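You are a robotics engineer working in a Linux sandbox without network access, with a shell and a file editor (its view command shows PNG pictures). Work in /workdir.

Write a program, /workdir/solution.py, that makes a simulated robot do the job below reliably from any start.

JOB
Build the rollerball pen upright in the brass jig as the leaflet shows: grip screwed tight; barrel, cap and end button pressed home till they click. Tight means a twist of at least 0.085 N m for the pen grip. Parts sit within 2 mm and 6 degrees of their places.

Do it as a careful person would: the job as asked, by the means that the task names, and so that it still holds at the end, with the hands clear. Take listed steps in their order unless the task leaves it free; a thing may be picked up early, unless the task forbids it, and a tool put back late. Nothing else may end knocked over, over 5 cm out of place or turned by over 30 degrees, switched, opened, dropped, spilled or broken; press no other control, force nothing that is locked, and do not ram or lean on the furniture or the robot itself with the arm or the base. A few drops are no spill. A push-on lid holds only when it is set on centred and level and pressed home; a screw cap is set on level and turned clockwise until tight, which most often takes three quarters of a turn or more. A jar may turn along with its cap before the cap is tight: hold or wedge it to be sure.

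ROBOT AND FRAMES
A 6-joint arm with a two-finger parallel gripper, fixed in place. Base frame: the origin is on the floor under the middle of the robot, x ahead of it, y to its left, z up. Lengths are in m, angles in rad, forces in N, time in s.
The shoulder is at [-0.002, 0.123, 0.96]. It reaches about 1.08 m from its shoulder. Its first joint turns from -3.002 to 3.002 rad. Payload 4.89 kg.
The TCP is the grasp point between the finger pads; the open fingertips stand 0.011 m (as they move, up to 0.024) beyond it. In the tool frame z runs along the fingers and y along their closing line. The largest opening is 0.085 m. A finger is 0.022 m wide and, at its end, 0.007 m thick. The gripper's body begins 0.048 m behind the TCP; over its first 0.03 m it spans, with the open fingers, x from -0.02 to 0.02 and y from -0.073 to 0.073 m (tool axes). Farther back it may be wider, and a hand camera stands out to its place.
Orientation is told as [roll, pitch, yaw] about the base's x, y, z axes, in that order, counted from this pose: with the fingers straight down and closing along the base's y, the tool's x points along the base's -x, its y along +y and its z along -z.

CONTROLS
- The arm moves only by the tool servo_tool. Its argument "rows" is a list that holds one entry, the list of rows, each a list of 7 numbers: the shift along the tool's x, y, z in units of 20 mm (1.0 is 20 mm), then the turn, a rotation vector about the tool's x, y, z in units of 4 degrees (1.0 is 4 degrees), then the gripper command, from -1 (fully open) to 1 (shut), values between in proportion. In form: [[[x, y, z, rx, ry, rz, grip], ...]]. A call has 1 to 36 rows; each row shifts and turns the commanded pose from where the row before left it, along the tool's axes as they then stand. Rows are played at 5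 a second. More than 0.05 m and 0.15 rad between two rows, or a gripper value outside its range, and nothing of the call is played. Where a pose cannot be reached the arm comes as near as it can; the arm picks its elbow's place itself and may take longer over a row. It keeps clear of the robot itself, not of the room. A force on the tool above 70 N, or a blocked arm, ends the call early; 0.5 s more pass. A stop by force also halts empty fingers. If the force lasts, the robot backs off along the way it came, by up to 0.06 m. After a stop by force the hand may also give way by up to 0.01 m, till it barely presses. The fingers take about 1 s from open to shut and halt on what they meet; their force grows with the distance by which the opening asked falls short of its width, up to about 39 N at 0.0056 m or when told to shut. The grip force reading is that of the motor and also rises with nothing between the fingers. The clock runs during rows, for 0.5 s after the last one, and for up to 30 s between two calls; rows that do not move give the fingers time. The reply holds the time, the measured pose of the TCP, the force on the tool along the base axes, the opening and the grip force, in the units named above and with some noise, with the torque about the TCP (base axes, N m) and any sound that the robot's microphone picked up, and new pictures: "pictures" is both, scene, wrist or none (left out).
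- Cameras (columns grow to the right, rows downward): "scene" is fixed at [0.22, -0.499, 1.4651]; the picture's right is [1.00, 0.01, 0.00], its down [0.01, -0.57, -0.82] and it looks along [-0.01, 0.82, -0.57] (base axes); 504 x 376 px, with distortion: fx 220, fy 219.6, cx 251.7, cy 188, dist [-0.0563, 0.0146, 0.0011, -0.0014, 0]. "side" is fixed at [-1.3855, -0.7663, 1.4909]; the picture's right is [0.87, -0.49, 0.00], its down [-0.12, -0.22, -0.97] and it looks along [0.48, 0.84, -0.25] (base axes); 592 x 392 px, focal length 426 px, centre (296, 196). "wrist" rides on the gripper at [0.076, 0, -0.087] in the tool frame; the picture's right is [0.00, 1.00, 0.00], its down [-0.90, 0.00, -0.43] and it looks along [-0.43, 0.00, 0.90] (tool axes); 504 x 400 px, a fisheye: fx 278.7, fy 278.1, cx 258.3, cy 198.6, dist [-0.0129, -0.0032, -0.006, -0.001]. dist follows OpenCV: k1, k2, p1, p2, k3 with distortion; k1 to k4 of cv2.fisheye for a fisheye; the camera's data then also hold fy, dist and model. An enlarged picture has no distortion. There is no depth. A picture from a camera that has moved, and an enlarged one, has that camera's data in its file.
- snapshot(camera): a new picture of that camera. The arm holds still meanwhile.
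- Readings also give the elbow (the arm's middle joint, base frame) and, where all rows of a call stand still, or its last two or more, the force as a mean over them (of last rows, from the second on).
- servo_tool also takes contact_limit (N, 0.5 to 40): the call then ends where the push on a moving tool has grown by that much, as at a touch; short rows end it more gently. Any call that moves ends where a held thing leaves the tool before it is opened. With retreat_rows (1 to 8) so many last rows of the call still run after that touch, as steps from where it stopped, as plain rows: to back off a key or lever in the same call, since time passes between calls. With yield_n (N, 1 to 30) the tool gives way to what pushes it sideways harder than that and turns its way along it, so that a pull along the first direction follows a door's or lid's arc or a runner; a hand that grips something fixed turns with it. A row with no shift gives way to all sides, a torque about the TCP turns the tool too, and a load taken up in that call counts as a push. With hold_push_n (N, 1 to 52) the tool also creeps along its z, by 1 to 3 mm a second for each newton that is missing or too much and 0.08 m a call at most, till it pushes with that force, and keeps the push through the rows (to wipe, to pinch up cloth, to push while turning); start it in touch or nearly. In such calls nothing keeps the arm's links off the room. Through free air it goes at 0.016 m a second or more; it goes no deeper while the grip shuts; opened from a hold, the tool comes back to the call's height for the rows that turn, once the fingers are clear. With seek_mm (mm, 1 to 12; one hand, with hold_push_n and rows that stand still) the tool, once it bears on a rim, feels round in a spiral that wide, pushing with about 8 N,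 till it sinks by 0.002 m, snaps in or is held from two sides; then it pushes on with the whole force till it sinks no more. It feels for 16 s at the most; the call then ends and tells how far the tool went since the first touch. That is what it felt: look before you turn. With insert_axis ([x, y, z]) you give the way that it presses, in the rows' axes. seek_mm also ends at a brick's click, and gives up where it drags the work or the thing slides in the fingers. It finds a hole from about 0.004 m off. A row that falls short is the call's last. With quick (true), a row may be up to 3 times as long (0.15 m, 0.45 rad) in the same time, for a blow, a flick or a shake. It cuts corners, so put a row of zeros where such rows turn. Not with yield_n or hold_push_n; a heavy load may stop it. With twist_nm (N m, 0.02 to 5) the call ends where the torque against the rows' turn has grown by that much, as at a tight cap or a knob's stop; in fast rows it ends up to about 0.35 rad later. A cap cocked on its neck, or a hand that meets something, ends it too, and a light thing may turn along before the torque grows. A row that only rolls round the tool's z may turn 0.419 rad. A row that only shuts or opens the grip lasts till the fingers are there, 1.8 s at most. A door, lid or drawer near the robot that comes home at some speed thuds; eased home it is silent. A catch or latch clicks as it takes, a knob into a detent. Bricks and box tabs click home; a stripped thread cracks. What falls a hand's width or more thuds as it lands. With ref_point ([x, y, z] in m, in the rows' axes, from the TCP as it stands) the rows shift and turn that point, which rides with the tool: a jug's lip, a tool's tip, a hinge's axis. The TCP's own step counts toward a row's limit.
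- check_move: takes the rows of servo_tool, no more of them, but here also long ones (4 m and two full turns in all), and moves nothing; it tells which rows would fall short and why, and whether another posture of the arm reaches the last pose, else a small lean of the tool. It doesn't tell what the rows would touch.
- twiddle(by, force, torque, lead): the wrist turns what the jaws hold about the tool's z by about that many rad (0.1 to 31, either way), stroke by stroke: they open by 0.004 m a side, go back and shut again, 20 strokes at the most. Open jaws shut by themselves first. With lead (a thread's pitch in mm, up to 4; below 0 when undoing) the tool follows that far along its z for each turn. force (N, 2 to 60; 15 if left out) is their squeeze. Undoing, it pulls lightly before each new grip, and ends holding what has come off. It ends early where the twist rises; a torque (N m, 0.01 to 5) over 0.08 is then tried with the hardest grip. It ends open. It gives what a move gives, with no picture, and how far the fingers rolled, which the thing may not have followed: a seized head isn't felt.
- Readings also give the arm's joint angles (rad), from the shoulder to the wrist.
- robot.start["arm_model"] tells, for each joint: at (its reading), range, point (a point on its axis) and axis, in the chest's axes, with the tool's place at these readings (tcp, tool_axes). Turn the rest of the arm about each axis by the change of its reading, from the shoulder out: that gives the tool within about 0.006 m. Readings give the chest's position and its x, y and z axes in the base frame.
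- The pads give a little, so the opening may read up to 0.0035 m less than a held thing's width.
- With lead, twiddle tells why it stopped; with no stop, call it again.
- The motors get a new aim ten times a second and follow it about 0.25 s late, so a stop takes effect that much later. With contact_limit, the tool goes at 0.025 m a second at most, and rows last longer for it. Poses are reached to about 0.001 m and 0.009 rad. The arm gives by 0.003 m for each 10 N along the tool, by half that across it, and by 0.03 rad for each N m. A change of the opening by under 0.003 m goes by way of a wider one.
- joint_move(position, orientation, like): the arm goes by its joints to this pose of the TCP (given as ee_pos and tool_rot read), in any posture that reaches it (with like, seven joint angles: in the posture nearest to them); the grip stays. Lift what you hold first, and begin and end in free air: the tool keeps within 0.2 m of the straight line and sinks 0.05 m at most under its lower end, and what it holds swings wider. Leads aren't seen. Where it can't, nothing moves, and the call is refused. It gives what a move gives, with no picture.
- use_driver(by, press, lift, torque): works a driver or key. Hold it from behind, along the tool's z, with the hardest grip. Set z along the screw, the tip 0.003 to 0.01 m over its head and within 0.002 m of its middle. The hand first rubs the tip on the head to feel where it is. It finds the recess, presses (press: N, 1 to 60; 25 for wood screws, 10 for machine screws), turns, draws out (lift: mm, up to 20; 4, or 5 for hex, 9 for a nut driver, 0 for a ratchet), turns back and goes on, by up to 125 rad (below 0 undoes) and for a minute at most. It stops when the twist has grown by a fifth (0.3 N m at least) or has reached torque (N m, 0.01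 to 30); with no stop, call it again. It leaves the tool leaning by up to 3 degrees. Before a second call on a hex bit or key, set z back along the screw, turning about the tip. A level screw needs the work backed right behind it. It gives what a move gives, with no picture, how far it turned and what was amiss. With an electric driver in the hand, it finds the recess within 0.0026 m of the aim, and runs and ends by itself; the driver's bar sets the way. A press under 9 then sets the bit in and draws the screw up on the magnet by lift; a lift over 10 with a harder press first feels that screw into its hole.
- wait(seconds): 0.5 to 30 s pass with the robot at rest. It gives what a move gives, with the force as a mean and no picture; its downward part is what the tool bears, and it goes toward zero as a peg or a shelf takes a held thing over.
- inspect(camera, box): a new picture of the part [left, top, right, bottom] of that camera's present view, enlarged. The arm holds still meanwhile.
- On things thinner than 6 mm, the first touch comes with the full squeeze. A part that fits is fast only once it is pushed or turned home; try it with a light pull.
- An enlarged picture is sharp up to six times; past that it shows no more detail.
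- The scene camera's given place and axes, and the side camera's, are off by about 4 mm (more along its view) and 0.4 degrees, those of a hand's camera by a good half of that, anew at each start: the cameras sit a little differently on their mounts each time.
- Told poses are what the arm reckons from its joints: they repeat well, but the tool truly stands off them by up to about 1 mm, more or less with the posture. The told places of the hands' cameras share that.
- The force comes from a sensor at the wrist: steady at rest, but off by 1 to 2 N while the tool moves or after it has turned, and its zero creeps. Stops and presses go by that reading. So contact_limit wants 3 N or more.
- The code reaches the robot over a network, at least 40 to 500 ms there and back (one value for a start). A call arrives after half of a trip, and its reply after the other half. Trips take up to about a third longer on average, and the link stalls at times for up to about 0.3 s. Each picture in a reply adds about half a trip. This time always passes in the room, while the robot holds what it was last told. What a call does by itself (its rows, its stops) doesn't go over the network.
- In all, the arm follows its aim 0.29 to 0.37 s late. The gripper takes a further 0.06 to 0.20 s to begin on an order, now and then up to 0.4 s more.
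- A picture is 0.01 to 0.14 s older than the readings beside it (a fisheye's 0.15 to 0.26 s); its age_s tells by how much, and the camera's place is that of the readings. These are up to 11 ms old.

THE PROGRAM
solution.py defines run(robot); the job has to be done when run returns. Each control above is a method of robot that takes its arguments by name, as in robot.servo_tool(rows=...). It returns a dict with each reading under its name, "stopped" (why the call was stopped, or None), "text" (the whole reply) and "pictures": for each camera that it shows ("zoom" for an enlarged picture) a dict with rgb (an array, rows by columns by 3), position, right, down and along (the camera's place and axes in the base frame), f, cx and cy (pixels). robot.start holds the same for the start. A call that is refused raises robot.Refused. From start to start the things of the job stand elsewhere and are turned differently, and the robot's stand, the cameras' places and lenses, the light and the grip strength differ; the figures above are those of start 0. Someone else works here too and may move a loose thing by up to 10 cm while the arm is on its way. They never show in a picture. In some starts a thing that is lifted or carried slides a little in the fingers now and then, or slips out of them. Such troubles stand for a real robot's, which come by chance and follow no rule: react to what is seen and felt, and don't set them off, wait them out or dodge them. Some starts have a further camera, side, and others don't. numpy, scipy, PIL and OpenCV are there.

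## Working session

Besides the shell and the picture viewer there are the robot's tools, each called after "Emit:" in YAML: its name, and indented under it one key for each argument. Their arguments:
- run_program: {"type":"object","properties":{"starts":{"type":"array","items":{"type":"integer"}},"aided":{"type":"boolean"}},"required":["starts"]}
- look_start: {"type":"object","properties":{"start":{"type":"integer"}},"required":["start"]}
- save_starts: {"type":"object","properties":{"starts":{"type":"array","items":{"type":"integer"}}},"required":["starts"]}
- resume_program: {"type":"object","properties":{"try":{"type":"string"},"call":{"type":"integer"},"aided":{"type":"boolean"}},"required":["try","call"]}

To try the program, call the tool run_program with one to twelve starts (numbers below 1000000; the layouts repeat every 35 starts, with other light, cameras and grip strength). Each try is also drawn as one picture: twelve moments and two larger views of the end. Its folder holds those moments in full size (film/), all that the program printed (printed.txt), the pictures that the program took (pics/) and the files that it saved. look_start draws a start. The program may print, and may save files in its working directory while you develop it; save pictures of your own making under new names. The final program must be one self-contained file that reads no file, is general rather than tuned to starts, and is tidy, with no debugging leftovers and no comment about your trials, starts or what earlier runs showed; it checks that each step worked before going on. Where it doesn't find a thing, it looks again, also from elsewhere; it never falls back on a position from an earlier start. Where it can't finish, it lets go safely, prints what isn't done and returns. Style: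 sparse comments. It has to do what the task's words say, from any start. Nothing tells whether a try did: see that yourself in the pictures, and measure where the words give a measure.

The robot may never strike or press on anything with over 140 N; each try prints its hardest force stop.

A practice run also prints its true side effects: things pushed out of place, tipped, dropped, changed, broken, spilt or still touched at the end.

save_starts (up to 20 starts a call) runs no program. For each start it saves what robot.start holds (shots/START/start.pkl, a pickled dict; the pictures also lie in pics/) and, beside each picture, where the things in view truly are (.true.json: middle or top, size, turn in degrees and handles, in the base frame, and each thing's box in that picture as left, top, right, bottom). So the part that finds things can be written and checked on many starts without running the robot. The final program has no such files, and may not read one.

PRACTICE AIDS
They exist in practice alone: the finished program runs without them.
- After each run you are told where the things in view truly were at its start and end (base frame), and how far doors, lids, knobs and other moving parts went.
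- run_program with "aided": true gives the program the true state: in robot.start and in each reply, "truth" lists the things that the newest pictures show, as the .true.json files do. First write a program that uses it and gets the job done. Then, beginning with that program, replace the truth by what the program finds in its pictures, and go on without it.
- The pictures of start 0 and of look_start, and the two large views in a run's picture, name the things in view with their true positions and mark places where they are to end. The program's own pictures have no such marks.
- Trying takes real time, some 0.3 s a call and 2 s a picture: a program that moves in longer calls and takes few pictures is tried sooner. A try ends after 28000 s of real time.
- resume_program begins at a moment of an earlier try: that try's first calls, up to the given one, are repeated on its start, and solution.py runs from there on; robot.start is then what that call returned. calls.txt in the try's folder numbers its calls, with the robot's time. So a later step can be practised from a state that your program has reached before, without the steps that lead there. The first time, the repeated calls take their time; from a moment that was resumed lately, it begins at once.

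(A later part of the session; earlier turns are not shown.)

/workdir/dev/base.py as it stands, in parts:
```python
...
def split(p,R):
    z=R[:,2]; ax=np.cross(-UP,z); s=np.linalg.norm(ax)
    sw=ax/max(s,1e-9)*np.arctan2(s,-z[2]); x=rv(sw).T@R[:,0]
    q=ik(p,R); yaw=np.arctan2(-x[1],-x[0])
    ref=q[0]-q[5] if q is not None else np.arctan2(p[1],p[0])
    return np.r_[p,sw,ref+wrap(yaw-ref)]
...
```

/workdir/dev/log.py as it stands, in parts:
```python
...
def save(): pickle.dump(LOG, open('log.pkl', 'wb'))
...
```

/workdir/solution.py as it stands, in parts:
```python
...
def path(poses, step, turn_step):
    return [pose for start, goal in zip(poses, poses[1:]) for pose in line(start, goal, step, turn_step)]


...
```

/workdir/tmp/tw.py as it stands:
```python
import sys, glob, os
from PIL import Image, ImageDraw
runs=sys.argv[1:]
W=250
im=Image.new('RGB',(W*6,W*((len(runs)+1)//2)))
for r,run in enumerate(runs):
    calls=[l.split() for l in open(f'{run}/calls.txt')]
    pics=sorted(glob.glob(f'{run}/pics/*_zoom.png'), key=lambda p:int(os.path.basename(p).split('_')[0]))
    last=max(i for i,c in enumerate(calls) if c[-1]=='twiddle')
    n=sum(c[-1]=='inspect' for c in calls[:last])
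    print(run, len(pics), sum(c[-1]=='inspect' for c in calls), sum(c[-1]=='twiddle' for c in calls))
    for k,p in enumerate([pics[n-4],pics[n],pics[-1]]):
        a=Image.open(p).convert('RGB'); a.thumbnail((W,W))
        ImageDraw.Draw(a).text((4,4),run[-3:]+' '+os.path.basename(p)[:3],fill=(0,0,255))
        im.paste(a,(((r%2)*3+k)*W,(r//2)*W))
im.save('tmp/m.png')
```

View /workdir/tmp/m.png

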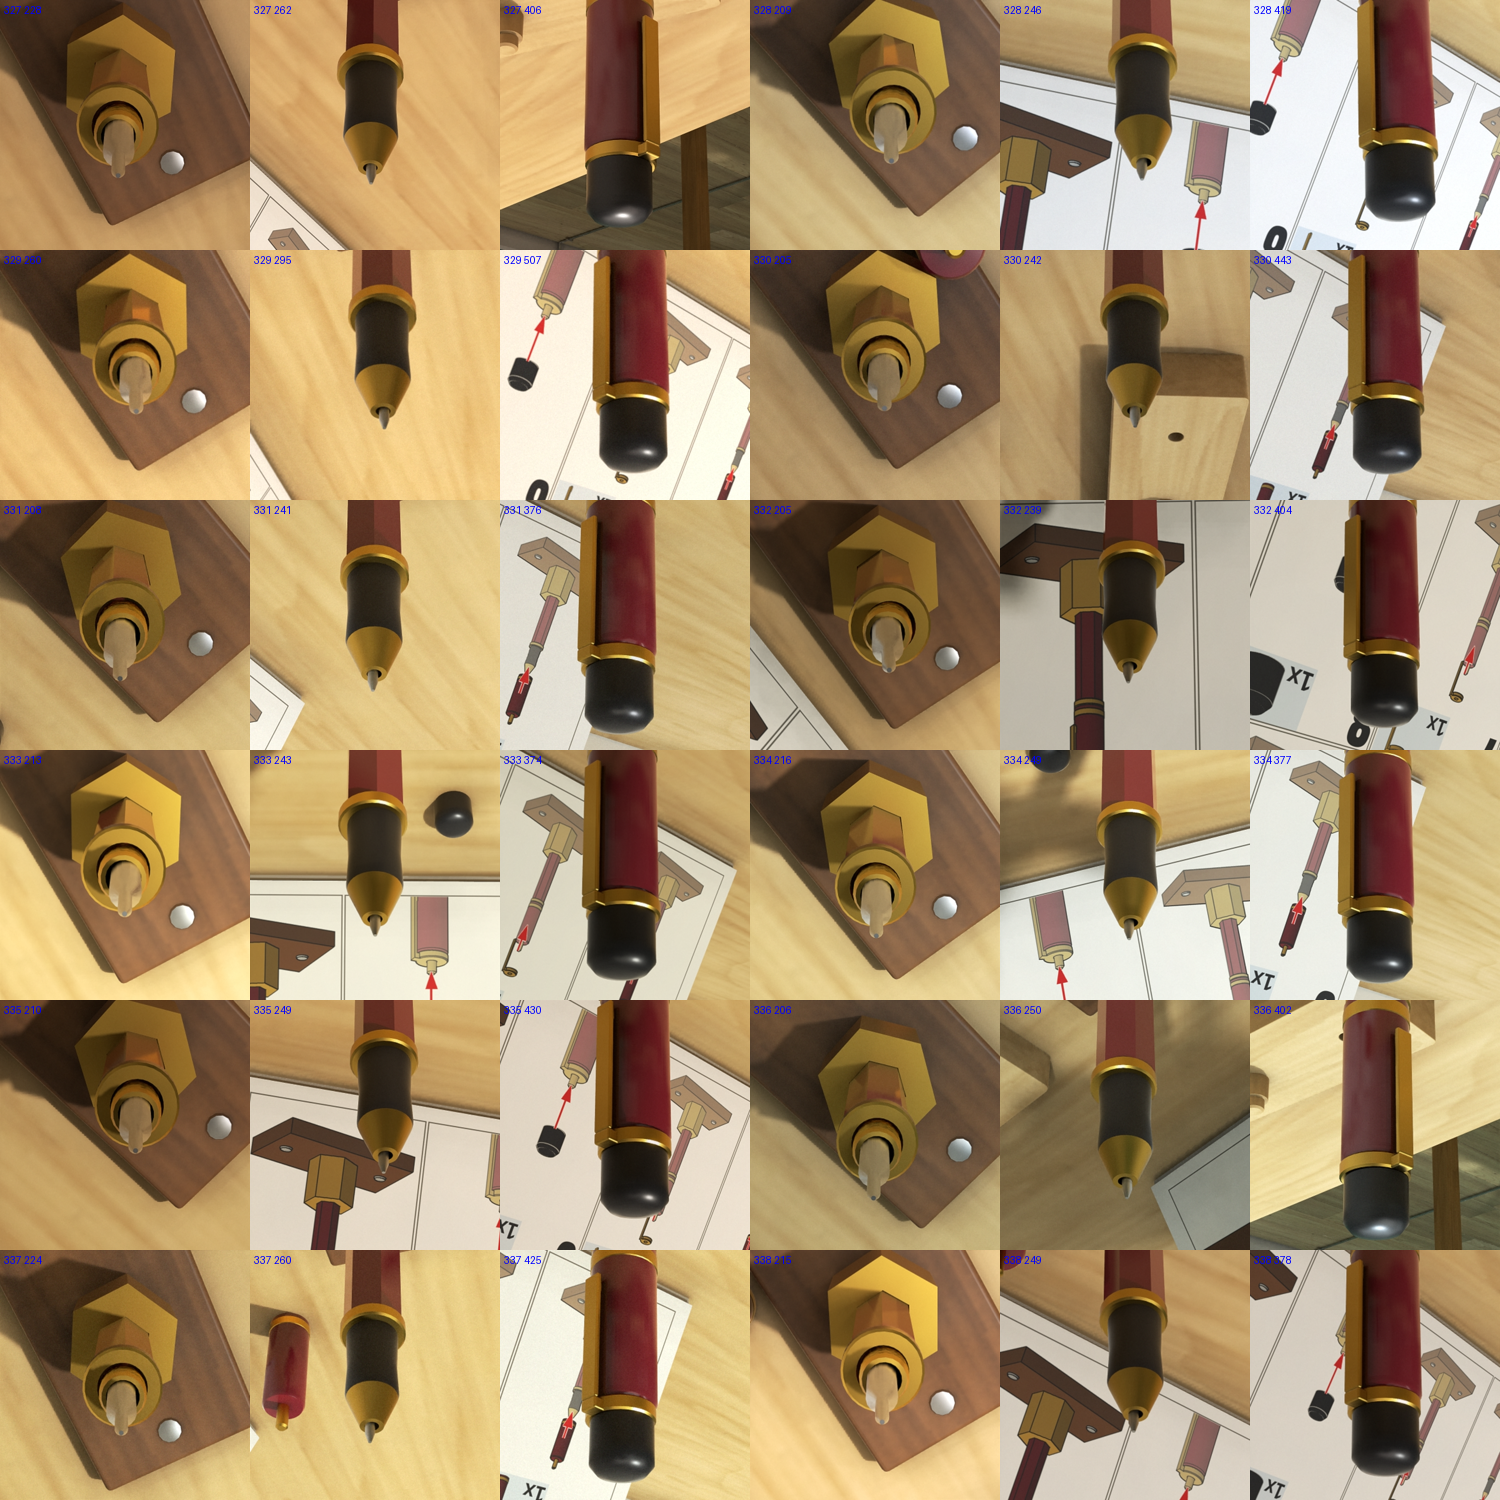

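Emit:
run_program:
  starts: [339,341,342,343,345,347,351,352]

```text
start 339: the program ran to its end; ended at 835 s after 341 calls; force stops 0; side effects: none; picture: runs/062_start339/film.png
truly, at the start (base frame, m): ink refill middle [0.73, 0.402, 0.967], turned -138.0 degrees; pocket clip middle [0.585, 0.253, 0.925], turned 15.0 degrees; pen barrel middle [0.819, 0.482, 0.955], turned -138.0 degrees; pen grip middle [0.628, 0.193, 0.933], turned -77.0 degrees; pen cap middle [0.522, 0.288, 0.909], turned -156.0 degrees; end button middle [0.579, 0.279, 0.925], turned -103.0 degrees
truly, at the end (base frame, m): ink refill middle [0.767, 0.287, 0.977], turned -139.0 degrees; trim ring middle [0.767, 0.286, 1.002], turned -145.0 degrees; pocket clip middle [0.767, 0.285, 1.035], turned -135.0 degrees; pen barrel middle [0.767, 0.286, 0.961], turned -138.0 degrees; pen cap middle [0.767, 0.286, 1.033], turned 63.0 degrees; end button middle [0.767, 0.286, 1.061], turned -108.0 degrees; peg board middle [0.596, 0.226, 0.934], turned -154.0 degrees; leaflet middle [0.923, 0.208, 1.033], turned -132.0 degrees; pen parts block middle [0.774, 0.442, 0.922], turned -138.0 degrees; top drawer middle [0.76, 0.301, 0.779], slid to 0.0 (shut 0.0, open 0.475)
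truly, parts that move: top drawer slides from 0 (shut) to 475 (open) mm: 0 at the start, 0 to 0 on the way, 0 at the end; second drawer slides from 0 (shut) to 475 (open) mm: 0 at the start, 0 to 0 on the way, 0 at the end

start 341: the program ran to its end; ended at 1155 s after 519 calls; force stops 0; side effects: none; picture: runs/062_start341/film.png
truly, at the start (base frame, m): ink refill middle [0.659, 0.425, 0.967], turned -170.0 degrees; pen barrel middle [0.777, 0.445, 0.955], turned -170.0 degrees; pen grip middle [0.678, 0.217, 0.915], turned -107.0 degrees; pen cap middle [0.485, 0.028, 0.909], turned 22.0 degrees; end button middle [0.392, 0.207, 0.907], turned 52.0 degrees; peg board middle [0.497, 0.16, 0.934], turned -137.0 degrees
truly, at the end (base frame, m): trim ring middle [0.626, 0.287, 1.002], turned 173.0 degrees; pocket clip middle [0.624, 0.286, 1.035], turned -134.0 degrees; pen barrel middle [0.626, 0.287, 0.961], turned 163.0 degrees; pen cap middle [0.626, 0.287, 1.033], turned 30.0 degrees; end button middle [0.626, 0.287, 1.061], turned 53.0 degrees; peg board middle [0.497, 0.16, 0.934], turned -137.0 degrees; pen parts block middle [0.718, 0.436, 0.922], turned -170.0 degrees; leaflet middle [0.848, 0.165, 1.033], turned -135.0 degrees; top drawer middle [0.619, 0.3, 0.779], slid to 0.0 (shut 0.0, open 0.475)
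truly, parts that move: top drawer slides from 0 (shut) to 475 (open) mm: 0 at the start, 0 to 0 on the way, 0 at the end; second drawer slides from 0 (shut) to 475 (open) mm: 0 at the start, 0 to 0 on the way, 0 at the end; third drawer slides from 0 (shut) to 475 (open) mm: 0 at the start, 0 to 0 on the way, 0 at the end
clip: the clip does not go in

start 342: the program ran to its end; ended at 975 s after 378 calls; force stops 0; side effects: none; picture: runs/062_start342/film.png
truly, at the start (base frame, m): ink refill middle [0.621, 0.464, 0.967], turned -133.0 degrees; trim ring middle [0.662, 0.508, 0.94], turned -133.0 degrees; pocket clip middle [0.446, 0.174, 0.926], turned -113.0 degrees; pen barrel middle [0.703, 0.551, 0.955], turned -133.0 degrees; pen grip middle [0.466, 0.144, 0.915], turned 65.0 degrees; pen cap middle [0.728, 0.392, 0.909], turned 118.0 degrees; end button middle [0.421, 0.276, 0.925], turned -83.0 degrees; leaflet middle [0.767, 0.203, 1.033], turned -136.0 degrees; peg board middle [0.463, 0.245, 0.934], turned -131.0 degrees
truly, at the end (base frame, m): ink refill middle [0.661, 0.322, 0.977], turned -159.0 degrees; trim ring middle [0.661, 0.322, 1.002], turned -145.0 degrees; pocket clip middle [0.661, 0.321, 1.035], turned -137.0 degrees; pen barrel middle [0.661, 0.322, 0.961], turned -140.0 degrees; pen cap middle [0.661, 0.322, 1.033], turned 79.0 degrees; end button middle [0.661, 0.322, 1.061], turned -87.0 degrees; leaflet middle [0.767, 0.203, 1.033], turned -136.0 degrees; peg board middle [0.463, 0.245, 0.934], turned -131.0 degrees; pen parts block middle [0.662, 0.508, 0.922], turned -133.0 degrees; top drawer middle [0.654, 0.336, 0.779], slid to 0.0 (shut 0.0, open 0.475)
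truly, parts that move: top drawer slides from 0 (shut) to 475 (open) mm: 0 at the start, 0 to 0 on the way, 0 at the end; second drawer slides from 0 (shut) to 475 (open) mm: 0 at the start, 0 to 0 on the way, 0 at the end

start 343: the program ran to its end; ended at 1010 s after 380 calls; force stops 0; side effects: none; picture: runs/062_start343/film.png
truly, at the start (base frame, m): ink refill middle [0.876, -0.267, 0.967], turned -146.0 degrees; pocket clip middle [0.581, -0.174, 0.925], turned 56.0 degrees; pen barrel middle [0.976, -0.201, 0.955], turned -146.0 degrees; pen grip middle [0.754, -0.215, 0.927], turned -110.0 degrees; pen cap middle [0.773, -0.138, 0.928], turned -94.0 degrees; end button middle [0.605, -0.118, 0.925], turned -56.0 degrees
truly, at the end (base frame, m): trim ring middle [0.745, -0.24, 1.002], turned -163.0 degrees; pocket clip middle [0.744, -0.241, 1.035], turned 178.0 degrees; pen barrel middle [0.745, -0.24, 0.961], turned 176.0 degrees; pen cap middle [0.745, -0.241, 1.033], turned -109.0 degrees; end button middle [0.745, -0.241, 1.061], turned -60.0 degrees; peg board middle [0.608, -0.153, 0.934], turned -162.0 degrees; leaflet middle [0.698, -0.452, 1.033], turned -179.0 degrees; pen parts block middle [0.926, -0.234, 0.922], turned -146.0 degrees; top drawer middle [0.75, -0.225, 0.779], slid to 0.0 (shut 0.0, open 0.475)
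truly, parts that move: top drawer slides from 0 (shut) to 475 (open) mm: 0 at the start, 0 to 0 on the way, 0 at the end; second drawer slides from 0 (shut) to 475 (open) mm: 0 at the start, 0 to 0 on the way, 0 at the end; third drawer slides from 0 (shut) to 475 (open) mm: 0 at the start, 0 to 0 on the way, 0 at the end

start 345: the program ran to its end; ended at 894 s after 379 calls; force stops 0; side effects: none; picture: runs/062_start345/film.png
truly, at the start (base frame, m): ink refill middle [0.711, 0.398, 0.967], turned -169.0 degrees; trim ring middle [0.77, 0.409, 0.94], turned -169.0 degrees; pocket clip middle [0.553, 0.202, 0.925], turned 20.0 degrees; pen barrel middle [0.829, 0.42, 0.955], turned -169.0 degrees; pen grip middle [0.672, 0.208, 0.907], turned 110.0 degrees; pen cap middle [0.488, 0.141, 0.946], turned 25.0 degrees; end button middle [0.586, 0.164, 0.925], turned 103.0 degrees; peg board middle [0.573, 0.164, 0.934], turned -165.0 degrees; leaflet middle [0.923, 0.142, 1.033], turned -135.0 degrees
truly, at the end (base frame, m): trim ring middle [0.731, 0.251, 1.002], turned 175.0 degrees; pocket clip middle [0.73, 0.251, 1.035], turned -136.0 degrees; pen barrel middle [0.732, 0.251, 0.961], turned 160.0 degrees; pen cap middle [0.731, 0.251, 1.033], turned 31.0 degrees; end button middle [0.731, 0.251, 1.061], turned 110.0 degrees; peg board middle [0.573, 0.164, 0.934], turned -165.0 degrees; pen parts block middle [0.77, 0.409, 0.922], turned -169.0 degrees; leaflet middle [0.923, 0.142, 1.033], turned -135.0 degrees; top drawer middle [0.725, 0.265, 0.779], slid to 0.0 (shut 0.0, open 0.475)
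truly, parts that move: top drawer slides from 0 (shut) to 475 (open) mm: 0 at the start, 0 to 0 on the way, 0 at the end; second drawer slides from 0 (shut) to 475 (open) mm: 0 at the start, 0 to 0 on the way, 0 at the end; third drawer slides from 0 (shut) to 475 (open) mm: 0 at the start, 0 to 0 on the way, 0 at the end
barrel: a move ended early (stopped in row 8: the held thing left the tool; the commanded pose is now the measured one)

start 347: the program ran to its end; ended at 921 s after 368 calls; force stops 0; side effects: none; picture: runs/062_start347/film.png
truly, at the start (base frame, m): ink refill middle [0.684, 0.401, 0.967], turned -110.0 degrees; pocket clip middle [0.604, 0.146, 0.926], turned -102.0 degrees; pen barrel middle [0.726, 0.513, 0.955], turned -110.0 degrees; pen grip middle [0.745, 0.297, 0.915], turned 129.0 degrees; pen cap middle [0.621, 0.308, 0.909], turned -140.0 degrees; end button middle [0.611, 0.352, 0.907], turned -82.0 degrees; peg board middle [0.531, 0.133, 0.934], turned -152.0 degrees; pen parts block middle [0.705, 0.457, 0.922], turned -110.0 degrees
truly, at the end (base frame, m): trim ring middle [0.661, 0.251, 1.002], turned -130.0 degrees; pocket clip middle [0.66, 0.251, 1.035], turned -133.0 degrees; pen barrel middle [0.661, 0.251, 0.961], turned -139.0 degrees; pen cap middle [0.661, 0.251, 1.033], turned 31.0 degrees; end button middle [0.661, 0.251, 1.061], turned -94.0 degrees; leaflet middle [0.809, 0.063, 1.033], turned -136.0 degrees; peg board middle [0.531, 0.133, 0.934], turned -152.0 degrees; pen parts block middle [0.705, 0.457, 0.922], turned -110.0 degrees; top drawer middle [0.654, 0.265, 0.779], slid to 0.0 (shut 0.0, open 0.475)
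truly, parts that move: top drawer slides from 0 (shut) to 475 (open) mm: 0 at the start, 0 to 0 on the way, 0 at the end; second drawer slides from 0 (shut) to 475 (open) mm: 0 at the start, 0 to 0 on the way, 0 at the end; third drawer slides from 0 (shut) to 475 (open) mm: 0 at the start, 0 to 0 on the way, 0 at the end

start 351: the program ran to its end; ended at 855 s after 401 calls; force stops 0; side effects: none; picture: runs/062_start351/film.png
truly, at the start (base frame, m): pocket clip middle [0.487, 0.101, 0.911], turned -133.0 degrees; pen barrel middle [0.867, 0.466, 0.955], turned -171.0 degrees; pen grip middle [0.7, 0.188, 0.915], turned 5.0 degrees; pen cap middle [0.454, 0.187, 0.928], turned 141.0 degrees; end button middle [0.742, 0.202, 0.907], turned -143.0 degrees; peg board middle [0.571, 0.142, 0.934], turned -133.0 degrees
truly, at the end (base frame, m): trim ring middle [0.731, 0.25, 1.002], turned 173.0 degrees; pocket clip middle [0.73, 0.25, 1.035], turned -135.0 degrees; pen barrel middle [0.732, 0.251, 0.961], turned 161.0 degrees; pen cap middle [0.731, 0.251, 1.033], turned 150.0 degrees; end button middle [0.731, 0.25, 1.061], turned -82.0 degrees; peg board middle [0.571, 0.142, 0.934], turned -133.0 degrees; leaflet middle [0.871, 0.074, 1.033], turned -129.0 degrees; pen parts block middle [0.808, 0.457, 0.922], turned -171.0 degrees; top drawer middle [0.725, 0.265, 0.779], slid to 0.0 (shut 0.0, open 0.475)
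truly, parts that move: top drawer slides from 0 (shut) to 475 (open) mm: 0 at the start, 0 to 0 on the way, 0 at the end; second drawer slides from 0 (shut) to 475 (open) mm: 0 at the start, 0 to 0 on the way, 0 at the end; third drawer slides from 0 (shut) to 475 (open) mm: 0 at the start, 0 to 0 on the way, 0 at the end

start 352: the program ran to its end; ended at 783 s after 337 calls; force stops 0; side effects: none; picture: runs/062_start352/film.png
truly, at the start (base frame, m): ink refill middle [0.798, 0.45, 0.967], turned -144.0 degrees; pocket clip middle [0.683, 0.231, 0.914], turned 63.0 degrees; pen barrel middle [0.894, 0.521, 0.955], turned -144.0 degrees; pen grip middle [0.722, 0.24, 0.915], turned 36.0 degrees; pen cap middle [0.602, 0.258, 0.928], turned 1.0 degrees; end button middle [0.716, 0.16, 0.925], turned -49.0 degrees
truly, at the end (base frame, m): ink refill middle [0.767, 0.286, 0.977], turned -157.0 degrees; trim ring middle [0.767, 0.286, 1.002], turned -139.0 degrees; pocket clip middle [0.767, 0.285, 1.035], turned -134.0 degrees; pen barrel middle [0.767, 0.286, 0.961], turned -139.0 degrees; pen cap middle [0.767, 0.286, 1.033], turned -1.0 degrees; end button middle [0.767, 0.286, 1.061], turned -36.0 degrees; peg board middle [0.624, 0.159, 0.934], turned -140.0 degrees; leaflet middle [0.906, 0.139, 1.033], turned -133.0 degrees; pen parts block middle [0.846, 0.486, 0.922], turned -144.0 degrees; top drawer middle [0.76, 0.3, 0.779], slid to 0.0 (shut 0.0, open 0.475)
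truly, parts that move: top drawer slides from 0 (shut) to 475 (open) mm: 0 at the start, 0 to 0 on the way, 0 at the end; second drawer slides from 0 (shut) to 475 (open) mm: 0 at the start, 0 to 0 on the way, 0 at the end; third drawer slides from 0 (shut) to 475 (open) mm: 0 at the start, 0 to 0 on the way, 0 at the end
```

```bash
cd /workdir; python3 tmp/tw.py runs/062_start*; python3 - <<'E'
from PIL import Image, ImageDraw
import glob, os
pics=sorted(glob.glob('runs/062_start341/pics/*_zoom.png'), key=lambda p:int(os.path.basename(p).split('_')[0]))[-30:]
W=250
im=Image.new('RGB',(W*6,W*5))
for k,p in enumerate(pics):
    a=Image.open(p).convert('RGB'); a.thumbnail((W,W))
    ImageDraw.Draw(a).text((4,4),os.path.basename(p)[:3],fill=(0,0,255))
    im.paste(a,((k%6)*W,(k//6)*W))
im.save('tmp/m2.png')
E
cmp solution.py runs/062_start341/solution.py && cmp solution.py runs/060_start327/solution.py && echo same
```

```text
runs/062_start339 89 89 4
runs/062_start341 102 102 4
runs/062_start342 92 92 4
runs/062_start343 95 95 4
runs/062_start345 96 96 4
runs/062_start347 97 97 4
runs/062_start351 83 83 4
runs/062_start352 87 87 4
same
```

View /workdir/tmp/m.png

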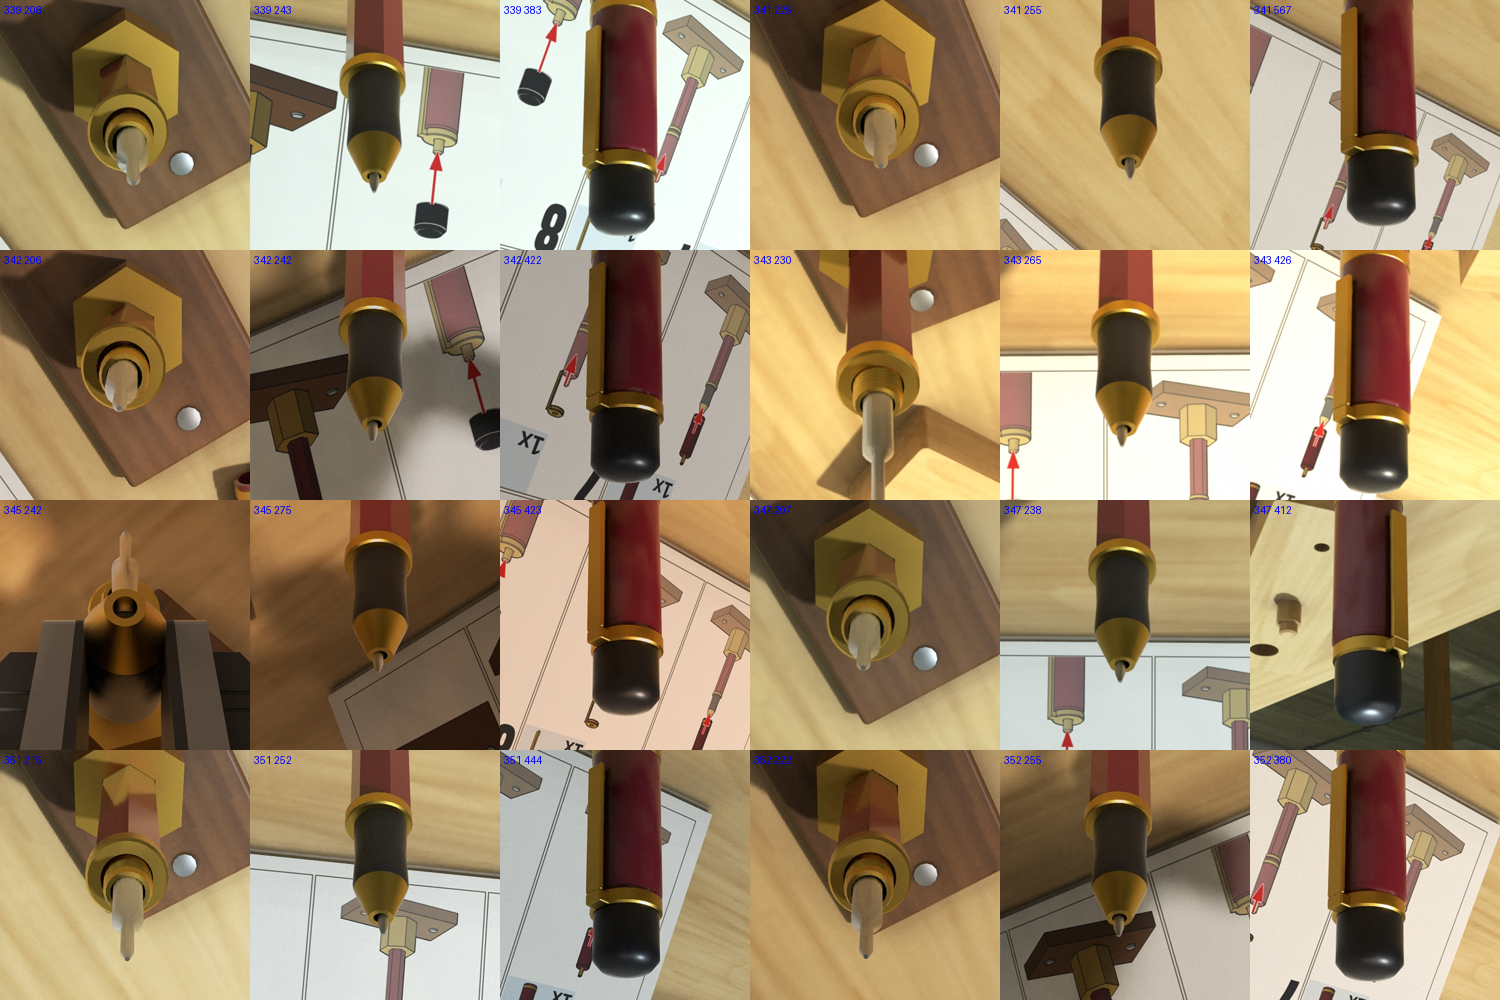

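View /workdir/tmp/m2.png

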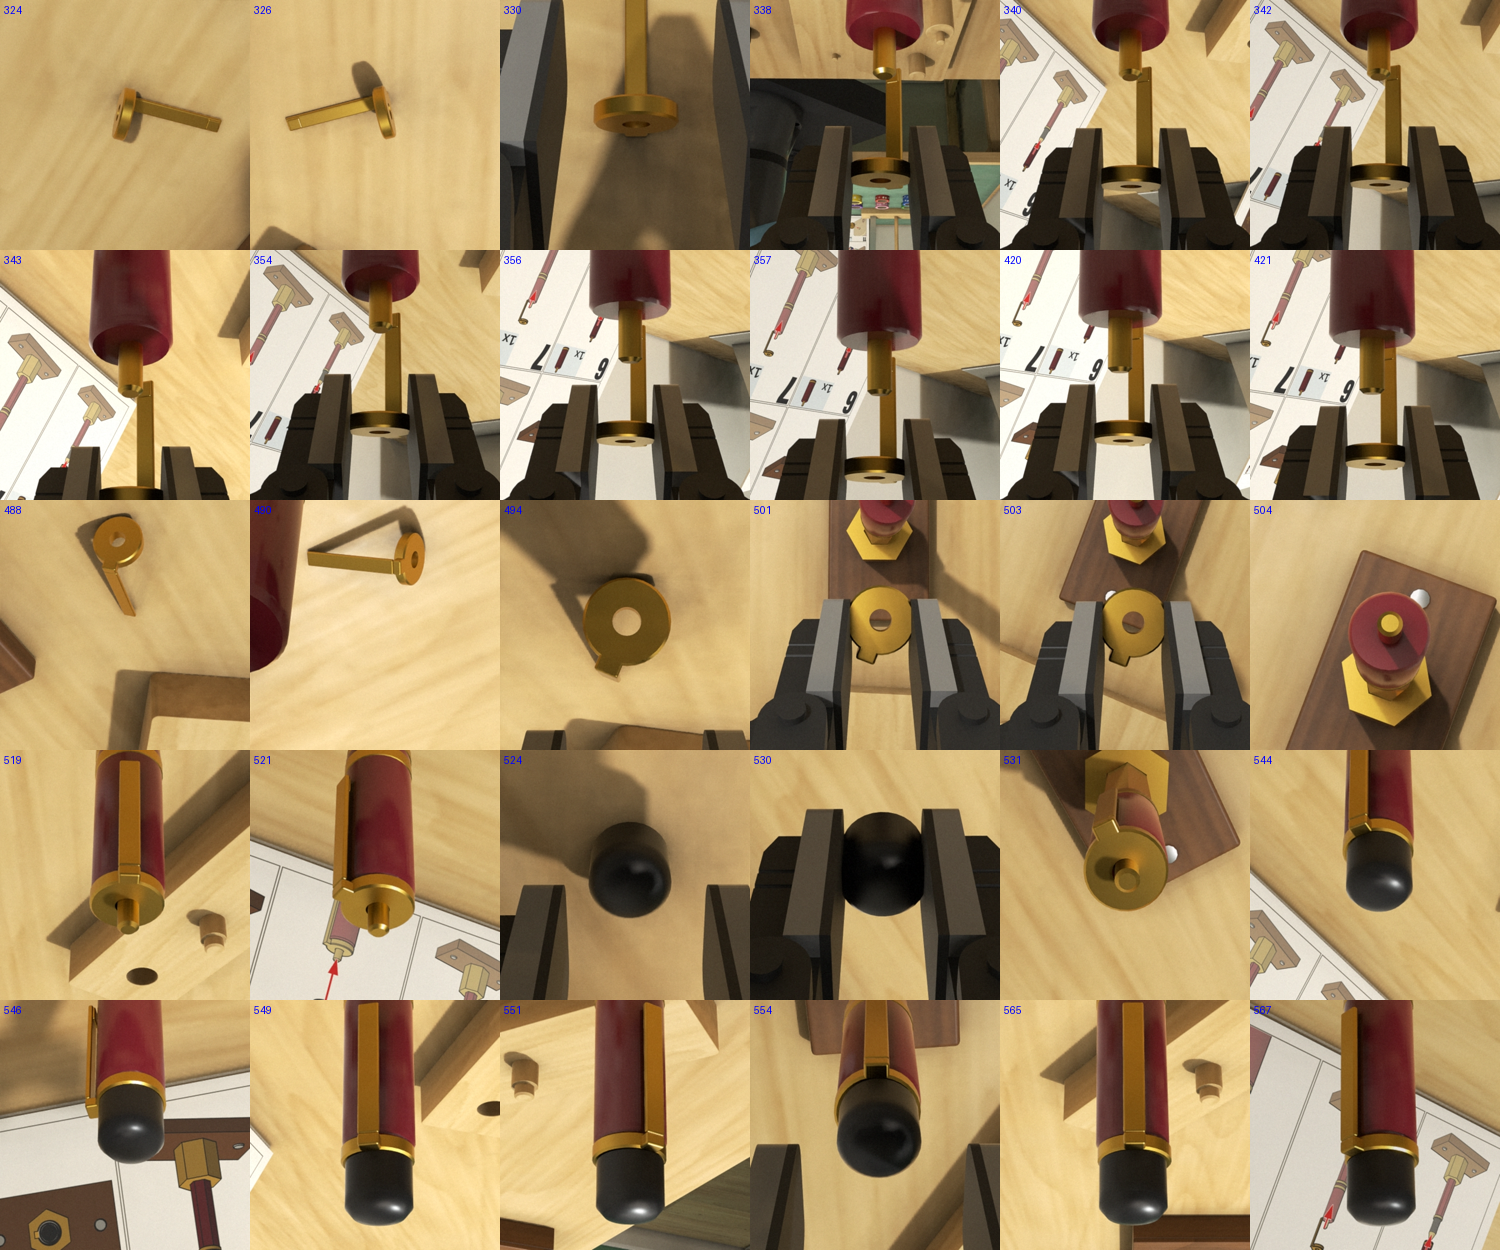

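```bash
cd /workdir; cat src/*.py | cmp - solution.py && echo "plain build"; grep -n -i -E "truth|layout|trial|debug|pickle|open\(|imwrite|TODO" solution.py; python3 -m pyflakes solution.py 2>/dev/null; head -16 solution.py; cat runs/06[012]_start*/printed.txt | grep -o -E "left the tool|no longer seen|does not go in|Stopped" | sort | uniq -c
```

```text
plain build
844:    trials = []
857:                trials.append((score * (0.9 if leaning else 1), pose, spread + [0, 0, 0.5 * MM, 0.02, 0.02, 0]))
858:    trials.sort(key=lambda trial: -trial[0])
860:    for score, pose, spread in trials[:6]:
861:        if score > 0.7 * trials[0][0]:
"""Builds the rollerball pen in the brass jig, guided by the wrist camera and the force sensor."""
import collections
import contextlib
import functools
import itertools

import cv2
import numpy as np
from scipy import ndimage
from scipy.spatial import ConvexHull
from scipy.spatial.transform import Rotation

MM = 0.001
X, Y, UP = np.eye(3)
DOWNWARD = np.diag([-1.0, 1.0, -1.0])

      1 does not go in
      7 left the tool
      2 no longer seen
```

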